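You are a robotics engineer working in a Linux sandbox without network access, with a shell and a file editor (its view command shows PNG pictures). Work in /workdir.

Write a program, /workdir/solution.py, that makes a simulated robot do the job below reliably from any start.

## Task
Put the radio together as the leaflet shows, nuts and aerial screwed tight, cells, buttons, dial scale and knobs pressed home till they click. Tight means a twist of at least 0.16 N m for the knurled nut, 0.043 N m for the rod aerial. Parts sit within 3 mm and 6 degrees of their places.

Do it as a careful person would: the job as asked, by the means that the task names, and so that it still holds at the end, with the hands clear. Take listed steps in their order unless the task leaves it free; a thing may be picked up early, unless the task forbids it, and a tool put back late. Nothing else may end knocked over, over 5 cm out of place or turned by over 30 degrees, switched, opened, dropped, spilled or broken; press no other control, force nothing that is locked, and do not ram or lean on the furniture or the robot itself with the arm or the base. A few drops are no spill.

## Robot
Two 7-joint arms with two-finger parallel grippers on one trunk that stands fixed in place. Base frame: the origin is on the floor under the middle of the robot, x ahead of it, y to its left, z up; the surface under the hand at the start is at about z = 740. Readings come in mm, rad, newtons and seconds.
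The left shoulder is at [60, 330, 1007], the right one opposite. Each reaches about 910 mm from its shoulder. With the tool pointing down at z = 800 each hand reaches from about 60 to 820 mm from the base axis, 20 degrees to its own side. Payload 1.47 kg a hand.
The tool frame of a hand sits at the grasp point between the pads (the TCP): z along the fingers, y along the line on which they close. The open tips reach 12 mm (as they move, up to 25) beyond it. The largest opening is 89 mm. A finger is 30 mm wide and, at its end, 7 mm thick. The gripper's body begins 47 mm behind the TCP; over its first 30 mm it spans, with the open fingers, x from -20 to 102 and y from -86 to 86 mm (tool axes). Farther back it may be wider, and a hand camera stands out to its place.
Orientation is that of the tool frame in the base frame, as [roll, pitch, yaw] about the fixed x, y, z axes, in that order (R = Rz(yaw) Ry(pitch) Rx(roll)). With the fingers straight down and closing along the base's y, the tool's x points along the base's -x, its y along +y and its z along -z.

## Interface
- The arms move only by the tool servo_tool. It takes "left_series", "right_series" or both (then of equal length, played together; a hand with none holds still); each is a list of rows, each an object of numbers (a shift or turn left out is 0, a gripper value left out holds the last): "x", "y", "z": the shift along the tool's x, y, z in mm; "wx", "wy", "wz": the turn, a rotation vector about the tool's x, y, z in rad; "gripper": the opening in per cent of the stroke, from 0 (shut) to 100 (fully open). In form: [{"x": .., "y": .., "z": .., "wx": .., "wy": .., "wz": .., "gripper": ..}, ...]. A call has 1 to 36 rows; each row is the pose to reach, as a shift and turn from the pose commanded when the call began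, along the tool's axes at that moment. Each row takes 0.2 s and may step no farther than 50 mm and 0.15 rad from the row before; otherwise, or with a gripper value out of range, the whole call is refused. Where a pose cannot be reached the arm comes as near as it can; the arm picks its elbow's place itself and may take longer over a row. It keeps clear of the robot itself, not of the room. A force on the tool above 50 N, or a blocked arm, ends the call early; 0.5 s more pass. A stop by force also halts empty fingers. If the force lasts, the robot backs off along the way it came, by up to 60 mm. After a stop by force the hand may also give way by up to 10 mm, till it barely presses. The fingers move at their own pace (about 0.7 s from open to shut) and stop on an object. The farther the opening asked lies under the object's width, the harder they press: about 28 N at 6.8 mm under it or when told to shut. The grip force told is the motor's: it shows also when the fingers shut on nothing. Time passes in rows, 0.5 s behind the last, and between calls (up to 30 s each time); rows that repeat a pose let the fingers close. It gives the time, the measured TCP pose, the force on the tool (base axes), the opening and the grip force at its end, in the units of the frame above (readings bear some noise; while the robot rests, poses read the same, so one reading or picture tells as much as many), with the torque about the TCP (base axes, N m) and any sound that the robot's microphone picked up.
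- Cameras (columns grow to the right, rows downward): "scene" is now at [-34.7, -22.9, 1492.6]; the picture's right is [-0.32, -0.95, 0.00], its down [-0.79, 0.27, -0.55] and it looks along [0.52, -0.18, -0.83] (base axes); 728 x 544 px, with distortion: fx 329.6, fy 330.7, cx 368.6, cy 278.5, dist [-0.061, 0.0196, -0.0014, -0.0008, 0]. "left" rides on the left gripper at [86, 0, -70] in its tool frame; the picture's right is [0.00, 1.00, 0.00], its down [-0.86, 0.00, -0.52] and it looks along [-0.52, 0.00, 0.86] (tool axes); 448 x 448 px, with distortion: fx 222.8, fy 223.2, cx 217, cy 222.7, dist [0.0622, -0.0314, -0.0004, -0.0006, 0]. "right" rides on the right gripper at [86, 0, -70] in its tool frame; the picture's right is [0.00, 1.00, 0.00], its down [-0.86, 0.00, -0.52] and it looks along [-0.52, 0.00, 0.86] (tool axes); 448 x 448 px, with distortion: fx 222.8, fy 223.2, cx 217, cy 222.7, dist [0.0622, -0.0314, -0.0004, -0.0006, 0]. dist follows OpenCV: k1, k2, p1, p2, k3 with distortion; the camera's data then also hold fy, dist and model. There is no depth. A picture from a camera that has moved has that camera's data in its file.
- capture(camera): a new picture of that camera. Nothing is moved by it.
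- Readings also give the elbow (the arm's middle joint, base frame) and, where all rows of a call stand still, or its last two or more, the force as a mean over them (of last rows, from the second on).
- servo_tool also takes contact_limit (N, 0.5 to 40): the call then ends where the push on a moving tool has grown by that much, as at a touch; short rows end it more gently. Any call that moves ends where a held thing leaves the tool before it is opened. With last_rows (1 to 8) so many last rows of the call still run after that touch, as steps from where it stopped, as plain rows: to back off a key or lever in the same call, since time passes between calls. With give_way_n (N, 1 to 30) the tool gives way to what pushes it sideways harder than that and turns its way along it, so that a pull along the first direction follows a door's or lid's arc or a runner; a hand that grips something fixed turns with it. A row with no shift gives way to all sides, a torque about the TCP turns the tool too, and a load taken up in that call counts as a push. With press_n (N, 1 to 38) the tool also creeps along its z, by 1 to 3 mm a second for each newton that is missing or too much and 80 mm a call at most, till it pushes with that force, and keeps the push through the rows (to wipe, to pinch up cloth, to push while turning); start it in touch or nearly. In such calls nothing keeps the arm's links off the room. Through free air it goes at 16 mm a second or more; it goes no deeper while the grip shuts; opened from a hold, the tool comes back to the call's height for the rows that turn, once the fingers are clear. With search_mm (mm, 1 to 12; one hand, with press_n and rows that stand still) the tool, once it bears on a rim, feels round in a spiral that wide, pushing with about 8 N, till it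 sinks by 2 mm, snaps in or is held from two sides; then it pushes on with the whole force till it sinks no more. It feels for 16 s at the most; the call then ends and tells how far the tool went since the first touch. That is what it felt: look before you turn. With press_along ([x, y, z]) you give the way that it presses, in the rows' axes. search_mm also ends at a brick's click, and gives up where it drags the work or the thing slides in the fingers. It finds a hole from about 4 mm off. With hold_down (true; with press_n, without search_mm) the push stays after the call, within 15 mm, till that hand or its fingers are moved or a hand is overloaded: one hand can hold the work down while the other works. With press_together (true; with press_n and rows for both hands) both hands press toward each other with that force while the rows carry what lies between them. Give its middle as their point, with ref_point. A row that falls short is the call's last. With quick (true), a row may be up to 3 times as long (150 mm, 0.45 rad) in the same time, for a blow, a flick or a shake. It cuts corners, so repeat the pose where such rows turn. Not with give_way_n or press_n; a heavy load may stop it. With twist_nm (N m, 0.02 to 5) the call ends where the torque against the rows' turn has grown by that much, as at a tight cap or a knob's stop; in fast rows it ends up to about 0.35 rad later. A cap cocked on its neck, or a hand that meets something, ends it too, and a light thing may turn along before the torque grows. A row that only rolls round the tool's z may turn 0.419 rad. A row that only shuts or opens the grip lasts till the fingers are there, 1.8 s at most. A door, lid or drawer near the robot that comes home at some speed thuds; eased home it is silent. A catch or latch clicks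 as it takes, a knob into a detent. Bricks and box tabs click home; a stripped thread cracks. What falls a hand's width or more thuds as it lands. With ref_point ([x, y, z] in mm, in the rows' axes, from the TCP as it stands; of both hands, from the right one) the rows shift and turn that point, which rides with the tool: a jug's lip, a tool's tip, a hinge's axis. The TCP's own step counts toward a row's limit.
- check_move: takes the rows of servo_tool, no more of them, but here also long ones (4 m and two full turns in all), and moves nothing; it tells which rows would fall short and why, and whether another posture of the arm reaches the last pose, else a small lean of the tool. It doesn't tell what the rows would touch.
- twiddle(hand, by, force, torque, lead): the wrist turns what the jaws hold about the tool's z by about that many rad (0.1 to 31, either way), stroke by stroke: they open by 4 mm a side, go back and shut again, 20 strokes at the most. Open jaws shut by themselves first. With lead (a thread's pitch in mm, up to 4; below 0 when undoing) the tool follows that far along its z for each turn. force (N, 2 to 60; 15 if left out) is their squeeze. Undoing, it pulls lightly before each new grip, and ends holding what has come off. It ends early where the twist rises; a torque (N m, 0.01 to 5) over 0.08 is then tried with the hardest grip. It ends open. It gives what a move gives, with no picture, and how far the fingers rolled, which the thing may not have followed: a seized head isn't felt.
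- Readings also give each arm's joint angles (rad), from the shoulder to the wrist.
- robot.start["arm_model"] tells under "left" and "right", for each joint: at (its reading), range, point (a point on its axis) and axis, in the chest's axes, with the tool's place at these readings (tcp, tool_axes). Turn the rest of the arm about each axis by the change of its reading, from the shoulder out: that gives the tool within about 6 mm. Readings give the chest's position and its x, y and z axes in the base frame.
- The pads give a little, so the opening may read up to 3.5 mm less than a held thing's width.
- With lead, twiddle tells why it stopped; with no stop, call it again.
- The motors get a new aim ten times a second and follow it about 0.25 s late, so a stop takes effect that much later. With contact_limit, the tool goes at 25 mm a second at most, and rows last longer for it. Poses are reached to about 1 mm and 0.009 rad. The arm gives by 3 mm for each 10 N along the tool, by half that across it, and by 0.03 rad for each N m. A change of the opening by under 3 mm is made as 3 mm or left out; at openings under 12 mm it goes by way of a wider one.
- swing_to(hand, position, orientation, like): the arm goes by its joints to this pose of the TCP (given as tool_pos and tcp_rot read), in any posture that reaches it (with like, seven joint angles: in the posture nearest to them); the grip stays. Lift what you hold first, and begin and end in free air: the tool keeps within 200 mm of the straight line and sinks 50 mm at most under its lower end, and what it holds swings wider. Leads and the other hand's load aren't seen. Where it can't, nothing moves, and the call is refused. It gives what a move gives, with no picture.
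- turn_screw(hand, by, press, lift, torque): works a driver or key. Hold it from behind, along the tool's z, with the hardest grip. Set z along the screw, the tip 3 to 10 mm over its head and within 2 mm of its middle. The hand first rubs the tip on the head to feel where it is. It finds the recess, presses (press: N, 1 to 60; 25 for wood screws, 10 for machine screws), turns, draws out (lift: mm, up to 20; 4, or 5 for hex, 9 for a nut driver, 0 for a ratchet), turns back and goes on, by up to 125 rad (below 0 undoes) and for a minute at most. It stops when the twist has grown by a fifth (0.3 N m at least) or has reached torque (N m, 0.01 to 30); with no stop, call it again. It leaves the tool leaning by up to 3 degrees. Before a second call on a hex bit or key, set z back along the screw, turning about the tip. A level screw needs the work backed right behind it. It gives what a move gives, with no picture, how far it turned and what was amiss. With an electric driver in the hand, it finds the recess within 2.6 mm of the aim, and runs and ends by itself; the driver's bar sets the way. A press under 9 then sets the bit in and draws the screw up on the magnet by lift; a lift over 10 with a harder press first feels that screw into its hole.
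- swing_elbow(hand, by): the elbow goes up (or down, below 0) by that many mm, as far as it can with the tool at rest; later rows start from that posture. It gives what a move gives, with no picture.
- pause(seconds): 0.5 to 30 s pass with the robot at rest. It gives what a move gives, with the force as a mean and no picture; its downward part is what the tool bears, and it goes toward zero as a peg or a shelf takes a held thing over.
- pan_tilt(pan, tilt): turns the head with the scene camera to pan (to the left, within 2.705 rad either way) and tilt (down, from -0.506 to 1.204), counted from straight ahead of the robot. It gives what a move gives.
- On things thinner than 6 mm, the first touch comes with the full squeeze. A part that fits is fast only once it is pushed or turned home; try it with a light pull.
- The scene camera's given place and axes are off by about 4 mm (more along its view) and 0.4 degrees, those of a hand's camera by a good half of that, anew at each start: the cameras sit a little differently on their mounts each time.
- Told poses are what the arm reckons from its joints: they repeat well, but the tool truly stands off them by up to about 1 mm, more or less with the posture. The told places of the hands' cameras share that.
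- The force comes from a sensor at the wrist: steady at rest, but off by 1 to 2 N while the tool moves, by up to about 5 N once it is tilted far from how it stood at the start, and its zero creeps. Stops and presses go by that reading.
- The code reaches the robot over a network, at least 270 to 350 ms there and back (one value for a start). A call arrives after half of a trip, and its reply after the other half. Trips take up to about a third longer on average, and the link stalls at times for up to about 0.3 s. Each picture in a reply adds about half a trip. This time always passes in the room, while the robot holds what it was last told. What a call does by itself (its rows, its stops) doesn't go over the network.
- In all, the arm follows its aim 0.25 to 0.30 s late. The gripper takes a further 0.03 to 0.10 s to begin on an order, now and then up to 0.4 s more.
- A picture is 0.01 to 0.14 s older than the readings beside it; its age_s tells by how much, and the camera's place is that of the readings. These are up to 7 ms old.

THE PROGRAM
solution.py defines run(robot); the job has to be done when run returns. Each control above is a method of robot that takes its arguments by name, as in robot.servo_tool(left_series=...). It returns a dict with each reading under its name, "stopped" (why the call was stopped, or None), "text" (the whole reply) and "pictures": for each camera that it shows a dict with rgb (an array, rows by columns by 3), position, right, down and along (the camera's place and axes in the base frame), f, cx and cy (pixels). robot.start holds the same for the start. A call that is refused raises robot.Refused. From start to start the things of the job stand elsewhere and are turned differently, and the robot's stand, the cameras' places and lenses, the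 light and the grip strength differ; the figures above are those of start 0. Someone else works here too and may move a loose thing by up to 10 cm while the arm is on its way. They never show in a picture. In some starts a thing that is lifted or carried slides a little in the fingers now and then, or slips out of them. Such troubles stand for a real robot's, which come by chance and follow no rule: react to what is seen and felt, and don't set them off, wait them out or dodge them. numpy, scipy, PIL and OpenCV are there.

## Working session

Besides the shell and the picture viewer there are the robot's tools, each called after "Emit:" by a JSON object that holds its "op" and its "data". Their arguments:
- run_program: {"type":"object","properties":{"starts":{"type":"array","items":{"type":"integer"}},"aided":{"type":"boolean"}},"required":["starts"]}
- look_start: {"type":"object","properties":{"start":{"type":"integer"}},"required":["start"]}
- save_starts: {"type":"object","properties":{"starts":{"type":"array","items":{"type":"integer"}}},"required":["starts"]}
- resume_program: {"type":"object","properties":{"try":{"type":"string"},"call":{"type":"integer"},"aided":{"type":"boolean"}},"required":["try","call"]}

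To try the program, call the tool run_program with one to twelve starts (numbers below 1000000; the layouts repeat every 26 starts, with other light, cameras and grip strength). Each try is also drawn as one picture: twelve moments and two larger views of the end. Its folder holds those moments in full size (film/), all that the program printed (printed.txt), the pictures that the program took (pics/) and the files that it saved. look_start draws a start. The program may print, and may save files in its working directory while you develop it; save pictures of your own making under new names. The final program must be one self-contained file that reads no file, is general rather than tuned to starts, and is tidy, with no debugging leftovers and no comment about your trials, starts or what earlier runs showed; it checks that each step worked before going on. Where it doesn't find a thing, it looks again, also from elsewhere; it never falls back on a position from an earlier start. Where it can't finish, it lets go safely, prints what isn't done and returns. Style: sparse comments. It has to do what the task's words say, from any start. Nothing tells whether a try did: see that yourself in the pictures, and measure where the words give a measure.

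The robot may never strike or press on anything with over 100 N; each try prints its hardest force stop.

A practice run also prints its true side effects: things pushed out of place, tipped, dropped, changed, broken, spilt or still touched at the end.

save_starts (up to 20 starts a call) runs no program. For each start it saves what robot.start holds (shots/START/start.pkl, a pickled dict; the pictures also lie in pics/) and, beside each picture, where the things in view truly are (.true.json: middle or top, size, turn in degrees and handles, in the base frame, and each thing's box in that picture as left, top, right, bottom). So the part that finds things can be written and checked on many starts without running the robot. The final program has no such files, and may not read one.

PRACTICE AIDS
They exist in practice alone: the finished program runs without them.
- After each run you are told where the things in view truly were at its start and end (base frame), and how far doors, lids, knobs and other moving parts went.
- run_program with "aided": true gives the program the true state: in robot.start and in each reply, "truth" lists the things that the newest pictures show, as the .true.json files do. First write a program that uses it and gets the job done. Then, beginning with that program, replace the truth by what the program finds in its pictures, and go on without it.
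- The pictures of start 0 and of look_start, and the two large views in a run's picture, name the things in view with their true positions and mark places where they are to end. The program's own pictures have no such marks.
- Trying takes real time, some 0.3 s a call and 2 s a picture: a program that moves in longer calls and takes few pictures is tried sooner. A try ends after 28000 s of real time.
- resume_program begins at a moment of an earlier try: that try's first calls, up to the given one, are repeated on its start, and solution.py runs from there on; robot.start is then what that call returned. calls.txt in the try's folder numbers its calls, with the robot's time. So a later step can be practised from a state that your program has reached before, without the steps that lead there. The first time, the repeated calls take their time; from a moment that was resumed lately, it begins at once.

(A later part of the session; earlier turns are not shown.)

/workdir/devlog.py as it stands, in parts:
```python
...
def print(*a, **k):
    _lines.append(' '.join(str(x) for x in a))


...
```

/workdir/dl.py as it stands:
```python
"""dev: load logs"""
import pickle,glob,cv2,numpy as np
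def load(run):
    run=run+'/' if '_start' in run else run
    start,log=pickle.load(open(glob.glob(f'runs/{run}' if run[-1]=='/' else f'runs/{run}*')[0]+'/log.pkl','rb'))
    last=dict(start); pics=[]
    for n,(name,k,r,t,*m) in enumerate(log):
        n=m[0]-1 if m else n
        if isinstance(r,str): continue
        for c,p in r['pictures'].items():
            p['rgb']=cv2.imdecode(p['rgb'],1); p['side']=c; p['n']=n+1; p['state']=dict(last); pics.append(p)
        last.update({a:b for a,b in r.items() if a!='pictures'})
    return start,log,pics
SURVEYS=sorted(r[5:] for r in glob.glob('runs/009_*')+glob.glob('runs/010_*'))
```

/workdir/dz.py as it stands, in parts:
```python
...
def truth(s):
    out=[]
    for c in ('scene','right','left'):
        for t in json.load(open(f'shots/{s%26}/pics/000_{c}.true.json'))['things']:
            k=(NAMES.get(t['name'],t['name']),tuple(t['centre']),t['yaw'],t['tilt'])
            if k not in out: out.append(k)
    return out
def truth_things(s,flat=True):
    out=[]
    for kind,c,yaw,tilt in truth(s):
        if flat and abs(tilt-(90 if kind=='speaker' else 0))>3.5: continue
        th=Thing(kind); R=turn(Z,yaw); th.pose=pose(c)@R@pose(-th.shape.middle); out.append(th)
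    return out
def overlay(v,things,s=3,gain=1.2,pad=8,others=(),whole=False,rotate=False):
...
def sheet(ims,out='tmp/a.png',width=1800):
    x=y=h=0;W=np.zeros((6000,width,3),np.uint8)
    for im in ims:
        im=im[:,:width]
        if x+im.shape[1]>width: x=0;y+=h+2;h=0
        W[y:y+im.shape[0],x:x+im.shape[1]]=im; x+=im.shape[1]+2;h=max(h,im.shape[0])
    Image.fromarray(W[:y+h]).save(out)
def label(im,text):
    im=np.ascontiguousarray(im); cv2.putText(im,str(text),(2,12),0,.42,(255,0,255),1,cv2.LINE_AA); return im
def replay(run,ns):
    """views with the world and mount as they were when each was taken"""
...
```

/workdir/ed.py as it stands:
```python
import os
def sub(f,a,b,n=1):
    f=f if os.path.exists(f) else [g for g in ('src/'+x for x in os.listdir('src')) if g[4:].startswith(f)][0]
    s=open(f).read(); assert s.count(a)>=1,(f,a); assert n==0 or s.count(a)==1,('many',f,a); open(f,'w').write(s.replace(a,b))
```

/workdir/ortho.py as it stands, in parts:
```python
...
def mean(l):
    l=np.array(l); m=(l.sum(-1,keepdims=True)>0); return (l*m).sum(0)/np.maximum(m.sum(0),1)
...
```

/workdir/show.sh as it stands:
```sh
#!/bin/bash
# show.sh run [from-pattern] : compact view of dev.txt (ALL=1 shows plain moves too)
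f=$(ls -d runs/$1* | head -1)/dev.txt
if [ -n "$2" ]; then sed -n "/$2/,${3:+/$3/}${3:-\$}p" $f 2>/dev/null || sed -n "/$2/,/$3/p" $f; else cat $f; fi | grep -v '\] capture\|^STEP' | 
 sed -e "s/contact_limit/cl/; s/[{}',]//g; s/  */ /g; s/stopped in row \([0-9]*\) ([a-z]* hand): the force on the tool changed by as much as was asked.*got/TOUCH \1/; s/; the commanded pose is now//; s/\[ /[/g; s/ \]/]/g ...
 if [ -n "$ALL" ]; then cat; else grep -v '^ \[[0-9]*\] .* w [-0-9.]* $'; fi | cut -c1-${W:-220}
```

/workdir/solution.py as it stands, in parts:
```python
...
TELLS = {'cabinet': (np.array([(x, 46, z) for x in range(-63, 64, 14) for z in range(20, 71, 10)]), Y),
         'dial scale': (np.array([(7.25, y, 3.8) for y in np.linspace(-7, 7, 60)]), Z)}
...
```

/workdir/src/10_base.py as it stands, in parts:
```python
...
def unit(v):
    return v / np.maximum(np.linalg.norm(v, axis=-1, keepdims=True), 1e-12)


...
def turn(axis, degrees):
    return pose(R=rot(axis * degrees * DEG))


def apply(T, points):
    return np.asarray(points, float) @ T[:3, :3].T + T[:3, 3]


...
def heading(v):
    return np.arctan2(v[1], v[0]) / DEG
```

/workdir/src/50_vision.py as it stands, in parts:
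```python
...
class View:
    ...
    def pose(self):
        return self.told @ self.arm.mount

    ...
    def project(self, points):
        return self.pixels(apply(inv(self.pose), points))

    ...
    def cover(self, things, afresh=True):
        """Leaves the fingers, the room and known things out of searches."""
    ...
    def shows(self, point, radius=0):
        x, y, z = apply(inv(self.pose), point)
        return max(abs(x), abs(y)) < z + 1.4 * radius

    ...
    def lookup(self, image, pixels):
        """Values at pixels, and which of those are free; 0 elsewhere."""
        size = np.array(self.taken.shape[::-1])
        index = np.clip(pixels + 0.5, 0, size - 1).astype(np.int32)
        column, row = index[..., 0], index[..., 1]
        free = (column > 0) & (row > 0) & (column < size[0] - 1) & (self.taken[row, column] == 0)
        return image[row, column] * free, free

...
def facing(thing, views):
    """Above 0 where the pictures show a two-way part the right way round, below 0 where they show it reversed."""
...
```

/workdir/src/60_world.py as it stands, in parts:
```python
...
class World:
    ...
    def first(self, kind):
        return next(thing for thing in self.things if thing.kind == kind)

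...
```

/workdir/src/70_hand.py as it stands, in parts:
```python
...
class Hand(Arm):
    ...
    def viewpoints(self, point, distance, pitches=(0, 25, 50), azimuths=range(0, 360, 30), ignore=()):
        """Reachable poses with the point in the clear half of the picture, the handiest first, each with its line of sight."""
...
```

View /workdir/runs/026_start5/film.png

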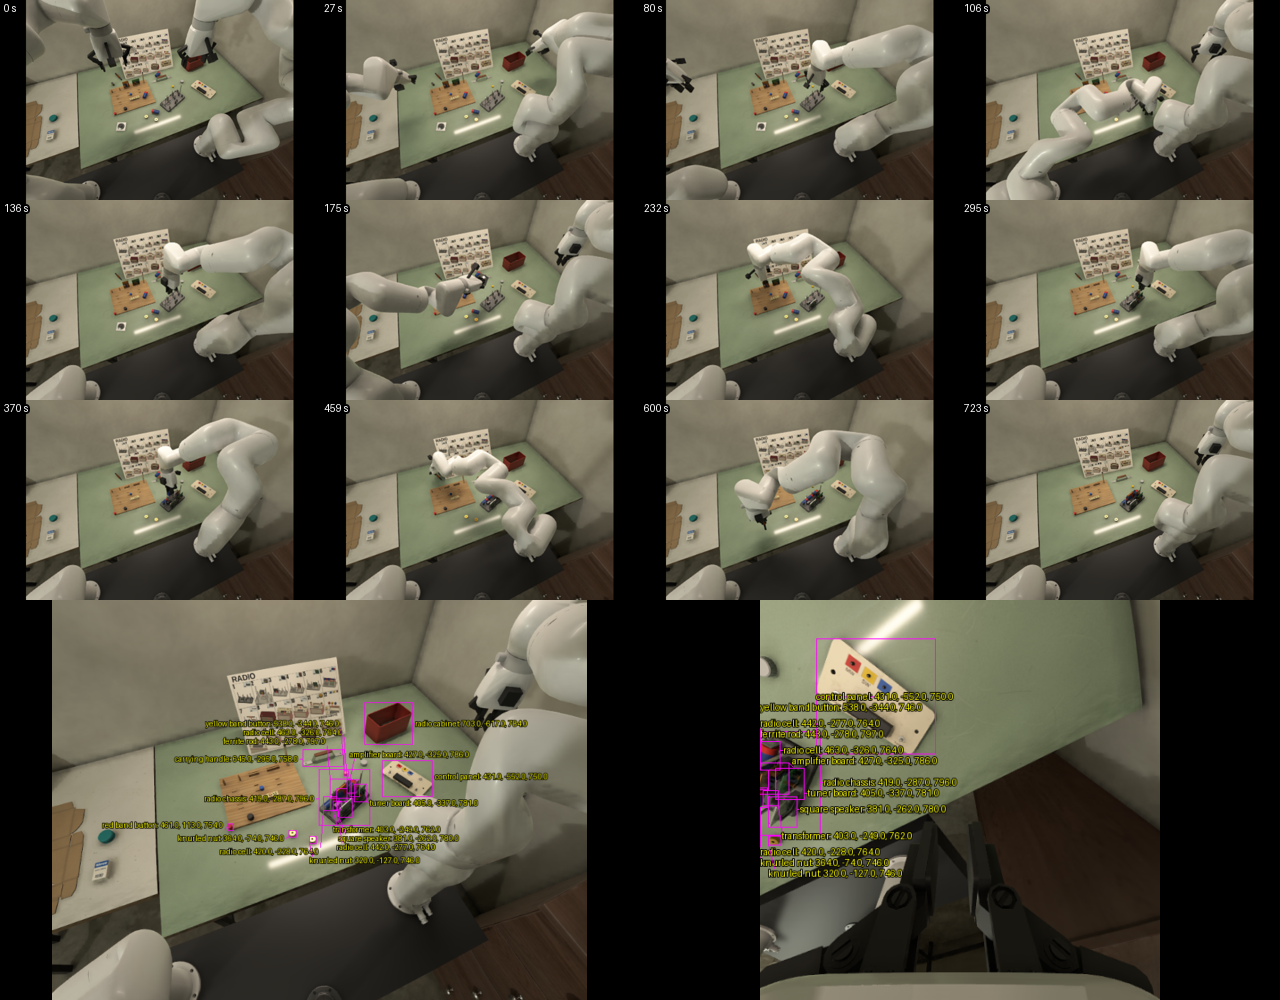

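```bash
cd /workdir && W=200 ./show.sh 026_start5 '=== 7' | head -80
```

```text
=== 7 rod at call 244
 fetch rod
 locate rod True 0.82 [803.97 28.44 746.1] moved [2.06 -0.74 0.] tilt 0.0
 [253] 460.8 servo r 6 cl: 5 [799.7 26.9 796.1] F [0.0 0.1 -0.4] w 30.8 TOUCH 3
rod: the fingers met something over the rod
 locate rod True 0.83 [802.78 30.24 746.1] moved [-1.19 1.8 0.] tilt 0.0
 fetch rod
 locate rod True 0.82 [804.07 28.48 746.1] moved [1.29 -1.76 0.] tilt 0.0
 [270] 489.5 servo r 6 cl: 5 [799.6 27.3 781.2] F [-0.3 0.1 -0.3] w 30.8 TOUCH 6
rod: the fingers met something over the rod
 locate rod True 0.84 [802.63 30.37 746.1] moved [-1.45 1.89 0.] tilt 0.0
 fetch rod
 locate rod True 0.85 [801.71 28.17 746.1] moved [-0.91 -2.2 0.] tilt 0.0
 locate rod True 0.83 [804.04 28.67 746.1] moved [2.33 0.5 0.] tilt 0.0
 [294] 530.6 servo r 6 cl: 5 [799.9 27.5 776.1] F [-0.4 -0.2 -0.3] w 30.8 TOUCH 6
rod: the fingers met something over the rod
 locate rod True 0.82 [802.4 30.45 746.1] moved [-1.64 1.78 0.] tilt 0.0
 fetch rod
 locate rod True 0.87 [801.82 28.26 746.1] moved [-0.58 -2.19 0.] tilt 0.0
 [315] 571.6 servo l 6 cl: 2.5 [334.8 59.9 770.9] F [0.0 0.9 0.4] w 12.7 TOUCH 6
 locate rod True 0.78 [327.16 60.33 746.1] moved [-3.23 0.51 0.21] tilt 0.0
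 load 0.5 [-0.01 0.01 -0.01] free 0.54 [-1.08 0.02 1.44 -0.06 -19.22 -4.58] 1.5
 radio searched 0.43
 radio 0.43 [0.08 0.35 -0.01 -1.48]
 load 0.47 [0.01 0.07 0.01] free 0.55 [-1.08 0.06 1.6 -0.23 -19.33 3.66] 1.6
 radio searched 0.41
 radio 0.41 [0.17 -0.86 0.17 2.18]
 at entry 0 0 [-0.07 0.32 0.41 -2.43 3.32 4.36]
 down -0.9 [-0.14 0.4 -0.89 -2.44 3.32 2.36] [-0.8 0.2 0.1]
 radio searched 0.4
 radio 0.4 [-0.08 0.59 -0. -1.33]
 inspect 0.39 0.53 [1.64 -0.2 0.71 4. -15.61 9.32]
=== 8 cabinet at call 342
 locate cabinet True 0.77 [703.59 -615.99 784.08] moved [-1.23 -1.51 0.08] tilt 0.1
 locate cabinet True 0.79 [703.83 -615.9 784.14] moved [0.23 0.09 0.06] tilt 0.2
cabinet: the front of the cabinet cannot be made out
 locate cabinet True 0.67 [703.89 -615.79 784.07] moved [0.07 0.12 -0.07] tilt 0.1
 locate cabinet True 0.77 [703.66 -616.08 784.11] moved [-0.23 -0.3 0.04] tilt 0.1
 locate cabinet True 0.78 [703.74 -615.81 784.15] moved [0.08 0.27 0.05] tilt 0.2
cabinet: the front of the cabinet cannot be made out
 locate cabinet True 0.68 [703.92 -615.68 784.07] moved [0.18 0.12 -0.08] tilt 0.0
 locate cabinet True 0.77 [703.67 -615.78 784.11] moved [-0.25 -0.09 0.04] tilt 0.1
 locate cabinet True 0.79 [703.9 -615.7 784.16] moved [0.23 0.07 0.05] tilt 0.2
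cabinet: the front of the cabinet cannot be made out
 locate cabinet True 0.67 [703.92 -615.77 784.05] moved [0.02 -0.07 -0.1] tilt 0.0
 locate cabinet True 0.77 [703.82 -616.04 784.07] moved [-0.1 -0.27 0.01] tilt 0.1
 locate cabinet True 0.78 [703.76 -615.8 784.15] moved [-0.06 0.24 0.08] tilt 0.2
cabinet: the front of the cabinet cannot be made out
 locate cabinet True 0.65 [704.08 -615.66 784.06] moved [0.32 0.15 -0.09] tilt 0.0
 locate cabinet True 0.77 [703.7 -615.98 784.1] moved [-0.37 -0.32 0.04] tilt 0.1
 locate cabinet True 0.79 [703.84 -615.91 784.14] moved [0.14 0.06 0.04] tilt 0.2
cabinet: the front of the cabinet cannot be made out
 locate cabinet True 0.68 [703.94 -615.83 784.06] moved [0.1 0.08 -0.08] tilt 0.0
 locate cabinet True 0.75 [703.78 -616.05 784.09] moved [-0.17 -0.22 0.03] tilt 0.1
 locate cabinet True 0.78 [703.89 -615.82 784.16] moved [0.11 0.22 0.07] tilt 0.2
cabinet: the front of the cabinet cannot be made out
the cabinet could not be fitted
Not done: cabinet panel handle nut nut red button yellow button blue button dial scale volume knob tuning knob aerial
```

```bash
cd /workdir && ALL=1 W=200 ./show.sh 026_start5 '=== 8' | head -20; cat > q.py <<'E'
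from dz import *
ims=[]
for run in ('026_start5','026_start7','026_start8'):
    recs=[r for r in pickle.load(open(f'runs/{run}/records.pkl','rb')) if r[0]=='locate' and r[1]==2][:4]
    for r in recs:
        w,arms,vs=replay(run,tuple(r[2])); t=w.first('cabinet'); t.pose=r[3][2][1]
        print(run,r[2],facing(t,vs),unit(vs[0].pose[:3,3]-t.middle)@t.pose[:3,:3])
        ims.append(label(overlay(vs[0],[t],1,whole=True),f'{run} {r[2]}'))
    print([k for k in truth(int(run.split('start')[1])) if k[0]=='cabinet'], heading(t.pose[:3,0]))
sheet(ims)
E
python3 q.py
```

```text
=== 8 cabinet at call 342
 [343] 618.7 servo r 1 [441.2 -277.2 900.5] F [-0.3 0.0 -0.3] w 17.7 
 [344] 623.3 swing r [610.7 -669.2 900.3] F [-0.2 0.1 -0.3] w 17.7 
 [345] 624.5 servo r 2 [610.8 -668.6 865.9] F [0.1 0.0 -0.5] w 17.7 
 locate cabinet True 0.77 [703.59 -615.99 784.08] moved [-1.23 -1.51 0.08] tilt 0.1
 [347] 626.4 servo r 1 [609.7 -668.6 899.4] F [-0.4 0.0 -1.0] w 17.7 
 [348] 628.4 swing r [595.3 -614.4 900.1] F [-0.2 -0.1 -0.5] w 17.7 
 [349] 629.6 servo r 2 [595.9 -614.8 865.2] F [-0.2 0.3 -0.6] w 17.7 
 locate cabinet True 0.79 [703.83 -615.9 784.14] moved [0.23 0.09 0.06] tilt 0.2
cabinet: the front of the cabinet cannot be made out
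 [351] 631.5 servo r 1 [595.7 -614.5 870.3] F [-0.1 0.0 -0.4] w 17.7 
 [352] 635.1 swing r [646.0 -582.6 909.1] F [-0.6 0.4 -0.4] w 17.7 
 locate cabinet True 0.67 [703.89 -615.79 784.07] moved [0.07 0.12 -0.07] tilt 0.1
 [354] 637.7 servo r 1 [645.7 -582.7 929.5] F [-0.7 -0.1 -0.1] w 17.7 
 [355] 641.0 swing r [609.6 -670.4 930.0] F [0.2 0.2 -0.4] w 17.7 
 [356] 642.4 servo r 3 [609.9 -670.2 865.1] F [-0.2 0.0 -0.2] w 17.7 
 locate cabinet True 0.77 [703.66 -616.08 784.11] moved [-0.23 -0.3 0.04] tilt 0.1
 [358] 644.3 servo r 1 [609.8 -670.1 899.3] F [-0.1 -0.2 -0.5] w 17.7 
 [359] 646.2 swing r [594.4 -615.5 900.1] F [-0.2 0.1 -0.6] w 17.7 
 [360] 647.5 servo r 2 [595.2 -615.9 865.7] F [-0.3 -0.1 -0.5] w 17.7 
026_start5 [346] 0 [-0.17  0.45  0.88]
026_start5 [350] 0 [0.09 0.48 0.87]
026_start5 [353] 0 [0.05 0.07 1.  ]
026_start5 [357] 0 [-0.17  0.45  0.87]
[('cabinet', (703.0, -617.0, 784.0), 100.0, 0)] 99.73097748757567
026_start7 [266] 0.02191509372943012 [-0.01  0.48  0.88]
026_start7 [270] 0 [0.07 0.06 1.  ]
026_start7 [274] 0.025351252009206616 [-0.01  0.49  0.87]
026_start7 [278] 0 [0.07 0.06 1.  ]
[('cabinet', (698.0, -600.0, 784.0), 120.0, 0)] 119.58072431549662
026_start8 [246] 0 [0.11 0.48 0.87]
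026_start8 [250] 0 [-0.15  0.47  0.87]
026_start8 [253] 0 [ 0.13 -0.37  0.92]
026_start8 [256] 0 [0.11 0.48 0.87]
[('cabinet', (630.0, -578.0, 784.0), 12.0, 0)] 12.272975786279632
```

View /workdir/tmp/a.png

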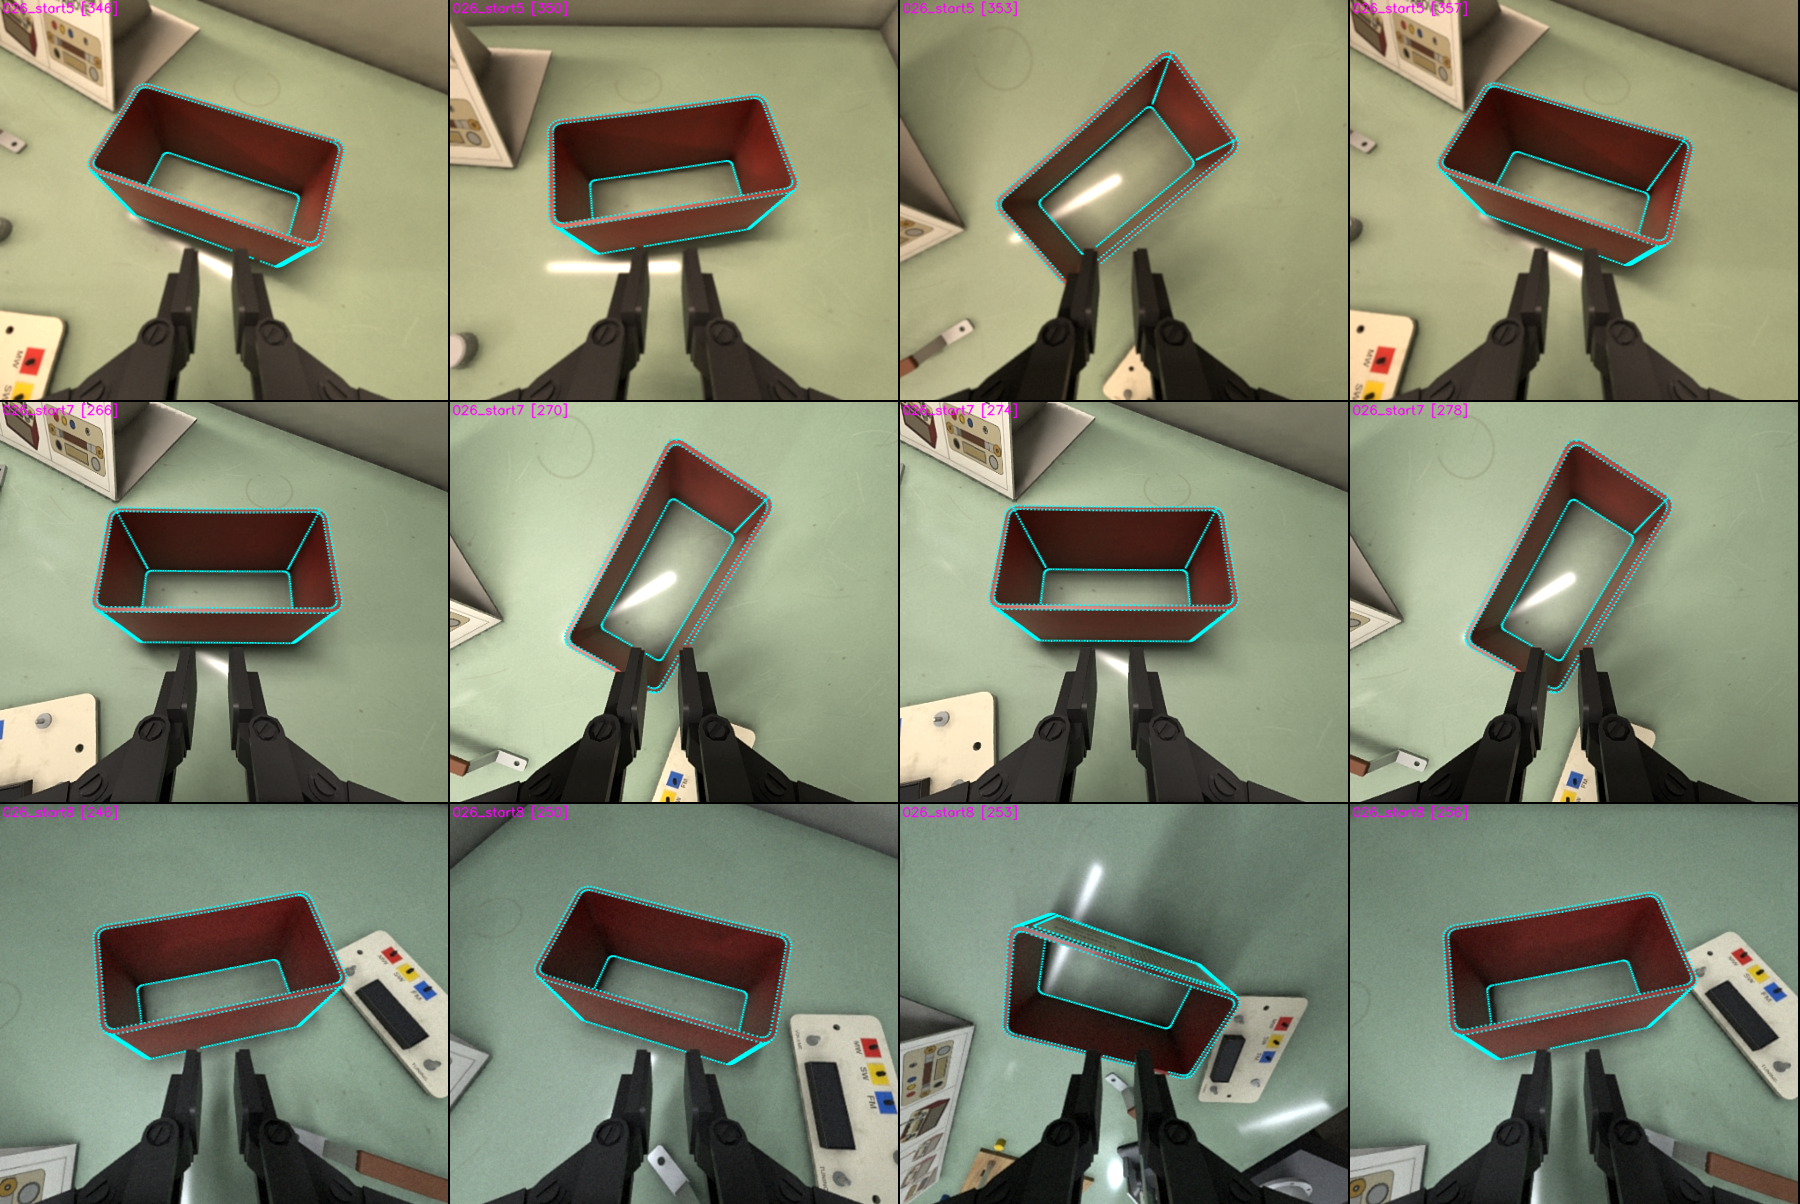

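```bash
cd /workdir && cat > q.py <<'E'
from dz import *
for s in (4,5,6,7,8,9,10,12):
    run=f'026_start{s}'; start,log,pics=dl.load(run)
    tr=[t for t in truth_things(s) if t.kind=='cabinet'][0]
    recs=[r for r in pickle.load(open(f'runs/{run}/records.pkl','rb')) if r[0]=='locate' and r[1]==2][:4]
    ns=[p['n'] for p in pics[:10]]+[n for r in recs for n in r[2]]
    w,arms,vs=replay(run,tuple(ns)); out=[]
    pts=TELLS['cabinet'][0]
    for v in vs:
        v.cover([])
        for name,T in (('back',tr.pose),('front',tr.pose@turn(Z,180))):
            sq=unit(v.pose[:3,3]-apply(T,pts.mean(0)))@T[:3,1]
            if sq>.1 and v.shows(tr.middle,0):
                red,free=v.lookup(v.colours[...,1],v.project(apply(T,pts)))
                if free.mean()>.3: out.append(f'{name} {sq:.2f} {np.median(red[free]):.2f}')
    print(s,' | '.join(out))
E
python3 q.py
```

```text
4 back 0.41 0.67 | front 0.11 0.06
5 back 0.24 0.46 | back 0.26 0.47 | back 0.29 0.49 | back 0.26 0.47
6 back 0.28 0.52
7 front 0.21 0.06 | back 0.24 0.45 | back 0.30 0.47 | back 0.30 0.48
8 back 0.30 0.58 | back 0.28 0.55 | front 0.18 0.06 | back 0.29 0.57
9 back 0.26 0.41 | front 0.27 0.08 | front 0.31 0.09
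10 back 0.11 0.48 | back 0.28 0.62
12 front 0.46 0.10 | front 0.30 0.08
```

```bash
cd /workdir && cat > q.py <<'E'
from ed import sub
sub('30',"""# A patch that is red, unlike its twin half a turn away: its points and the way it faces.
TELLS = {'cabinet': (np.array([(x, 46, z) for x in range(-63, 64, 14) for z in range(20, 71, 10)]), Y),
         'dial scale': (np.array([(7.25, y, 3.8) for y in np.linspace(-7, 7, 60)]), Z)}""",
"""# A patch that is red, unlike its twin half a turn away: its points, the way it faces and the redness that parts the two.
TELLS = {'cabinet': (np.array([(x, 46, z) for x in range(-63, 64, 14) for z in range(20, 71, 10)]), Y, 0.26),
         'dial scale': (np.array([(7.25, y, 3.8) for y in np.linspace(-7, 7, 60)]), Z, 0.38)}""")
sub('50',"""    points, normal = TELLS[thing.kind]""","""    points, normal, limit = TELLS[thing.kind]""")
sub('50',"""apply(T, points[0])) @ T[:3, :3] @ normal
        if squareness > 0.25 and""","""apply(T, points.mean(0))) @ T[:3, :3] @ normal
        if squareness > 0.18 and""")
sub('50',"""sign * squareness * np.mean(free * np.clip(redness - 0.38, -0.3, 0.3))""","""sign * min(2 * squareness, 1) * np.mean(free * np.clip(redness - limit, -0.3, 0.3))""")
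sub('90',"""        for target, sight in itertools.islice(self.right.viewpoints(thing.middle, 220, ignore=[thing]), 30):
            if abs(sight @ thing.pose[:3, 1]) > 0.45:
                views""","""        for target, sight in self.right.viewpoints(thing.middle, 220, ignore=[thing]):
            if abs(sight @ thing.pose[:3, 1]) > 0.42:
                views""")
E
python3 q.py; for s in 9 10 12; do echo "--- $s"; W=170 ./show.sh 026_start$s '=== 8' '=== 10' | head -60; done
```

```text
--- 9
=== 8 cabinet at call 258
 locate cabinet True 0.77 [605.55 -546.89 784.1] moved [0.13 -1.83 0.1] tilt 0.1
 locate cabinet True 0.81 [605.48 -546.54 784.19] moved [-0.06 0.34 0.09] tilt 0.2
 locate cabinet True 0.84 [605.65 -546.51 784.23] moved [0.17 0.04 0.04] tilt 0.1
 load 0.2 [-0.03 0.3 -0.12] free 0.53 [-0.61 -0.64 3.48 27.03 -1.78 -1.05] 1.6
 radio 0.48 [-0.28 -0.12 0.02 2.71]
 load 0.55 [-0. -0.11 0.04] free 0.76 [0.13 0.53 4.18 -18.45 -1.67 1.51] 1.8
 radio 0.52 [-0.15 -0.26 -0.04 -1.74]
 at entry 0 0 [0.32 -0.29 -0.5 -1.47 -0.54 3.57]
 down -0.3 [-0.17 0.64 -0.3 -3.48 3.45 2.58] [-1.2 0.2 1.8]
 radio 0.48 [0.84 -0.69 0.93 1.42]
 inspect 0.83 0.88 [-0.33 -0.71 -1.09 -8.24 4.68 0.64]
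=== 9 panel at call 288
 locate panel True 0.8 [427.53 -600.3 750.05] moved [0.33 -1.25 0.05] tilt 0.0
 load 0.7 [0.22 0.05 0.15] free 0.72 [0.38 -0.03 -0.01 -4.13 -1.17 -1.67] 1.8
 radio searched 0.02
 radio searched 0.43
 radio 0.43 [-3.79 -41.74 -0.96 -305.61]
 load 0.68 [0.02 0.01 -0.01] free 0.7 [0.18 -0.11 -0.25 -0.46 -0.23 0.87] 1.5
 radio searched 0.79
 radio 0.79 [3.15 -0.37 0.01 -3.68]
 at entry 0 0 [0.42 0.1 0.19 2.84 4.18 4.43]
 [308] 557.2 servo r 12 cl: 5 [418.4 -371.4 883.4] F [-0.5 -0.4 0.9] w 24.1 TOUCH 5
 down 18.6 [0.85 0.2 18.59 6.84 -0.83 2.45] [-0.5 -0.4 0.9]
 load 0.66 [0.01 0. -0.01] free 0.69 [0.18 -0.13 -0.24 -1.02 -1.33 2.06] 1.3
 radio searched 0.54
 radio 0.54 [-14.73 4.98 -0.12 308.71]
panel: the place has moved away under the hand
 load 0.69 [0.02 0.01 -0.01] free 0.71 [0.18 -0.08 -0.19 -0.41 -1.47 1.62] 0.9
 radio searched 0.54
 radio 0.54 [-6.34 9.51 0.11 -6.13]
 load 0.7 [0.02 -0.02 -0.] free 0.72 [0.15 -0.08 -0.17 0.39 -1.27 1.46] 1.8
 radio searched 0.59
 radio 0.59 [21.48 27.21 0.73 14.97]
panel: the place has moved away under the hand
 locate panel True 0.81 [540.25 -660.62 750.02] moved [-0.02 -0.27 0.05] tilt 0.0
 locate panel True 0.8 [539.83 -660.4 750.03] moved [-0.42 0.22 0.01] tilt 0.0
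 load 0.16 [-0.09 0.28 -0.14] free 0.74 [-0.06 -0.16 4.96 13.27 4.15 -0.82] 1.1
 radio searched 0.21
 radio searched 0.23
 radio 0.23 [0. 0. 0. 0.]
panel: the radio is not where it was
 load 0.73 [0.01 -0. 0.] free 0.73 [0.02 -0.01 -0.03 0.14 0.2 0.] 1.1
 radio searched 0.9
 radio 0.9 [-9.25 -0.88 -0.73 -4.57]
 load 0.75 [-0.02 -0.02 -0.01] free 0.75 [-0.04 -0. 0.01 0.44 0.23 0.06] 1.7
 radio searched 0.78
 radio 0.78 [8.92 1.47 -0. -0.51]
 at entry 0 0 [0.39 0.23 0.03 0.53 1.4 3.59]
 down 0.1 [0.01 0.09 0.13 2.53 0.4 1.6] [-1.4 0. 2.3]
 radio 0.73 [0.26 0.22 0.01 2.58]
 inspect 0.76 0.77 [0.16 0.01 0.35 5.43 -0.22 -0.77]
=== 10 handle at call 346
--- 10
=== 8 cabinet at call 306
 locate cabinet True 0.82 [666.75 -555.03 784.1] moved [0.06 -0.68 0.1] tilt 0.1
 locate cabinet True 0.83 [666.08 -555.01 784.15] moved [-0.67 0.02 0.05] tilt 0.1
 load 0.72 [0.06 -0.16 0.14] free 0.75 [-0.1 0.02 0.47 0.41 -2.47 -0.05] 1.6
 radio 0.45 [0.09 0.08 0.08 -2.9]
 load 0.72 [0.01 0.01 0.03] free 0.76 [-0.19 0.18 0.34 -1.84 -3.79 0.22] 1.6
 radio 0.47 [0.29 -0.06 0.05 0.56]
 at entry 0 0 [-0.15 0.22 -0.27 3.11 1.99 -0.53]
 down 0.2 [-0.61 0.6 0.23 1.93 -0. 0.48] [0. 0.1 1.6]
 radio 0.53 [0.7 -0.37 0.88 2.68]
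 inspect 0.84 0.85 [-0.62 -0.46 -0.68 -3.93 1.43 -2.]
=== 9 panel at call 332
 locate panel True 0.79 [314.11 -373.76 750.04] moved [-0.98 -0.2 0.04] tilt 0.0
 load 0.72 [0. -0.08 -0.02] free 0.72 [-0.01 -0.09 -0. -1.22 0.35 0.7] 1.9
 radio searched 0.02
 radio searched 0.04
 radio 0.04 [0. 0. 0. -0.]
panel: the radio is not where it was
 load 0.71 [0. -0.01 0.] free 0.71 [-0.01 -0.02 0.02 -0.62 0.21 0.13] 1.9
 radio searched 0.02
 radio searched 0.4
 radio 0.4 [16.79 21.3 -0.9 -258.52]
 load 0.69 [0.02 0.01 0.01] free 0.7 [0.07 0.03 -0.05 -0.73 0.77 -0.05] 1.9
 radio searched 0.35
 radio 0.35 [1.32 -3.26 -0. -85.61]
 at entry 0 0 [-0.3 -0.16 -0.85 -0.63 -2.58 -0.94]
 [354] 634.5 servo r 12 cl: 5 [531.1 -252.9 883.4] F [-0.7 -0.2 0.5] w 24.0 TOUCH 4
 down 19.1 [-0.6 0.04 19.05 -0.63 -0.58 -0.94] [-0.7 -0.2 0.5]
 load 0.69 [-0. -0.01 -0.01] free 0.69 [0.03 0. -0.06 -1.15 -0.81 0.02] 1.9
 radio searched 0.2
 radio searched 0.3
 radio 0.3 [0. 0. 0. 0.]
panel: the radio is not where it was
 [360] 645.7 servo r 5 [449.3 -598.7 805.3] F [-0.2 0.0 -0.4] w 0.0 stopped in row 5 (right hand): the held thing left the tool the measured one
panel: the panel slipped out of the right hand
 locate panel True 0.78 [448.74 -571.7 750.01] moved [-1.23 -1.1 -29.73] tilt 0.0
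 locate panel True 0.78 [448.94 -572.49 750.12] moved [0.2 -0.79 0.11] tilt 0.1
 locate panel True 0.8 [448.84 -572.11 750.17] moved [-0.09 0.38 0.04] tilt 0.1
 load 0.66 [-0.15 0.03 -0.09] free 0.69 [-0.29 -0.06 0.14 -1.67 -2.27 1.09] 1.9
 radio searched 0.18
 radio searched 0.26
 radio 0.26 [0. 0. 0. 0.]
panel: the radio is not where it was
 [388] 696.3 servo r 6 cl: 2.5 [449.4 -598.4 776.1] F [-0.3 0.0 -0.3] w 24.0 TOUCH 6
 locate panel True 0.78 [449.48 -570.22 750.34] moved [-0.12 0.17 0.01] tilt 0.1
 locate panel True 0.8 [449.46 -570.72 750.28] moved [-0.02 -0.5 -0.06] tilt 0.1
 load 0.68 [0.1 -0.1 0.06] free 0.68 [0.11 -0.09 0.12 6.79 -0.65 1.6] 1.9
 radio searched 0.25
 radio searched 0.27
 radio 0.27 [0. 0. 0. 0.]
panel: the radio is not where it was
 load 0.68 [0.01 0.01 0.02] free 0.69 [0. 0.02 0.06 3.38 -1.01 0.11] 1.9
 radio searched 0.18
 radio searched 0.54
 radio 0.54 [-12.52 73.41 -0.02 338.21]
 load 0.72 [0.01 -0.01 0.01] free 0.72 [-0.01 -0.01 0.03 0.88 -0.02 0.25] 1.9
 radio searched 0.87
 radio 0.87 [5.65 -1.79 0.01 -4.97]
 at entry 0 0 [-0.07 0.16 0.04 -0.06 -0.95 0.09]
 [411] 732.7 servo r 12 cl: 5 [522.6 -191.3 883.8] F [-0.6 -0.1 0.1] w 24.0 TOUCH 5
--- 12
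=== 8 cabinet at call 277
 locate cabinet True 0.85 [781.34 -609.48 784.11] moved [0.44 1.39 0.11] tilt 0.1
 locate cabinet True 0.85 [781.27 -609.39 784.25] moved [-0.07 0.09 0.13] tilt 0.2
 load 0.72 [-0.02 -0.06 0.03] free 0.75 [-0.07 0.08 0.28 -0.14 -2.36 -0.48] 1.6
 radio 0.52 [-0.38 -0.09 0.15 -0.02]
 load 0.72 [0. -0.02 0.03] free 0.74 [-0.04 0.15 0.33 -0.51 -1.26 0.01] 1.7
 radio 0.51 [-0.02 0.31 -0.06 0.76]
 at entry 0 0 [-0.61 0.3 0.08 -0.65 -3.77 -1.72]
 down 0.2 [-0.55 0.36 0.18 0.32 -0.78 0.02] [-0.8 0.7 2.6]
 radio 0.59 [0.17 0.24 0.06 -3.72]
 inspect 0.79 0.8 [-0.22 0.2 0.43 -2.26 -0.43 4.79]
=== 9 panel at call 304
 locate panel True 0.81 [492.15 -625.33 750.03] moved [0.22 1.47 0.03] tilt 0.0
 load 0.72 [-0.24 -0.15 -0.14] free 0.74 [-0.31 -0.13 0.04 -5.86 -2.39 0.08] 1.9
 radio searched 0.59
 radio 0.59 [-6.69 -12.49 0.03 33.49]
 load 0.73 [0.02 -0. 0.04] free 0.73 [-0.01 0.01 0.16 -3.63 -1.6 -0.24] 1.9
 radio searched 0.7
 radio 0.7 [7.2 12.73 -0.13 -30.74]
panel: the place has moved away under the hand
 load 0.74 [-0.03 -0.01 -0.] free 0.74 [-0.08 0.01 0.14 -3.15 -1.02 0.04] 1.9
 radio searched 0.86
 radio 0.86 [2.99 1.52 0.13 -2.5]
 load 0.74 [-0.01 0. 0.01] free 0.75 [-0.05 0.03 0.15 -2.2 -0.65 -0.27] 1.9
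 radio searched 0.86
 radio 0.86 [5.28 0.66 0. 0.14]
 at entry 0 0 [-0.33 -0.39 -0.29 3.48 -0. 1.23]
 [329] 595.9 servo r 12 cl: 5 [519.3 -353.5 883.8] F [-0.2 1.4 0.1] w 24.0 TOUCH 5
 down 19.3 [-0.09 0.43 19.31 3.48 -2. 1.23] [-0.2 1.4 0.1]
 load 0.74 [-0.02 -0. -0.] free 0.75 [-0.05 0.02 0.09 -1.65 -0.55 -0.33] 1.9
 radio searched 0.9
 radio 0.9 [-8.26 -2.38 0. 1.02]
 at entry 1.2 0 [-1.22 -0.41 0.2 -6.28 1.73 0.37]
 [333] 603.4 servo r 12 cl: 5 [510.4 -355.3 864.7] F [-0.5 1.6 1.0] w 24.0 TOUCH 12
 down 0.2 [-0.63 -0.27 0.2 -2.28 -0.27 0.37] [-0.5 1.6 1.]
 radio searched 0.67
 radio 0.67 [-0.5 0.76 0.08 -2.05]
 inspect 0.79 0.8 [0.13 0.58 -0.16 5.19 -2.29 1.52]
=== 10 handle at call 336
```

```bash
cd /workdir && for s in 9 10 12; do grep -A400 '=== 9' runs/026_start$s/dev.txt | grep capture | head -5 | tr -d '\n'; echo; done; cat > q.py <<'E'
from dz import *
ims=[]
for s in (9,10,12):
    run=f'026_start{s}'
    recs=[r for r in pickle.load(open(f'runs/{run}/records.pkl','rb')) if r[0]=='load' and r[1]==3]
    ok=[r for r in pickle.load(open(f'runs/{run}/records.pkl','rb')) if r[0]=='inspect' and r[1]==2][0]
    for r in recs[:3]:
        w,arms,vs=replay(run,tuple(r[2])); c=w.first('chassis'); c.pose=ok[3][4][1]
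        ims.append(label(overlay(vs[0],[c],1.3,whole=True,others=[w.first('panel')]),f'{run} {r[2]}'))
sheet(ims)
E
python3 q.py
```

```text
    [293] capture right    [295] capture right    [303] capture right    [306] capture right    [310] capture right
    [337] capture right    [339] capture right    [347] capture right    [349] capture right    [352] capture right
    [309] capture right    [311] capture right    [319] capture right    [322] capture right    [324] capture right
```

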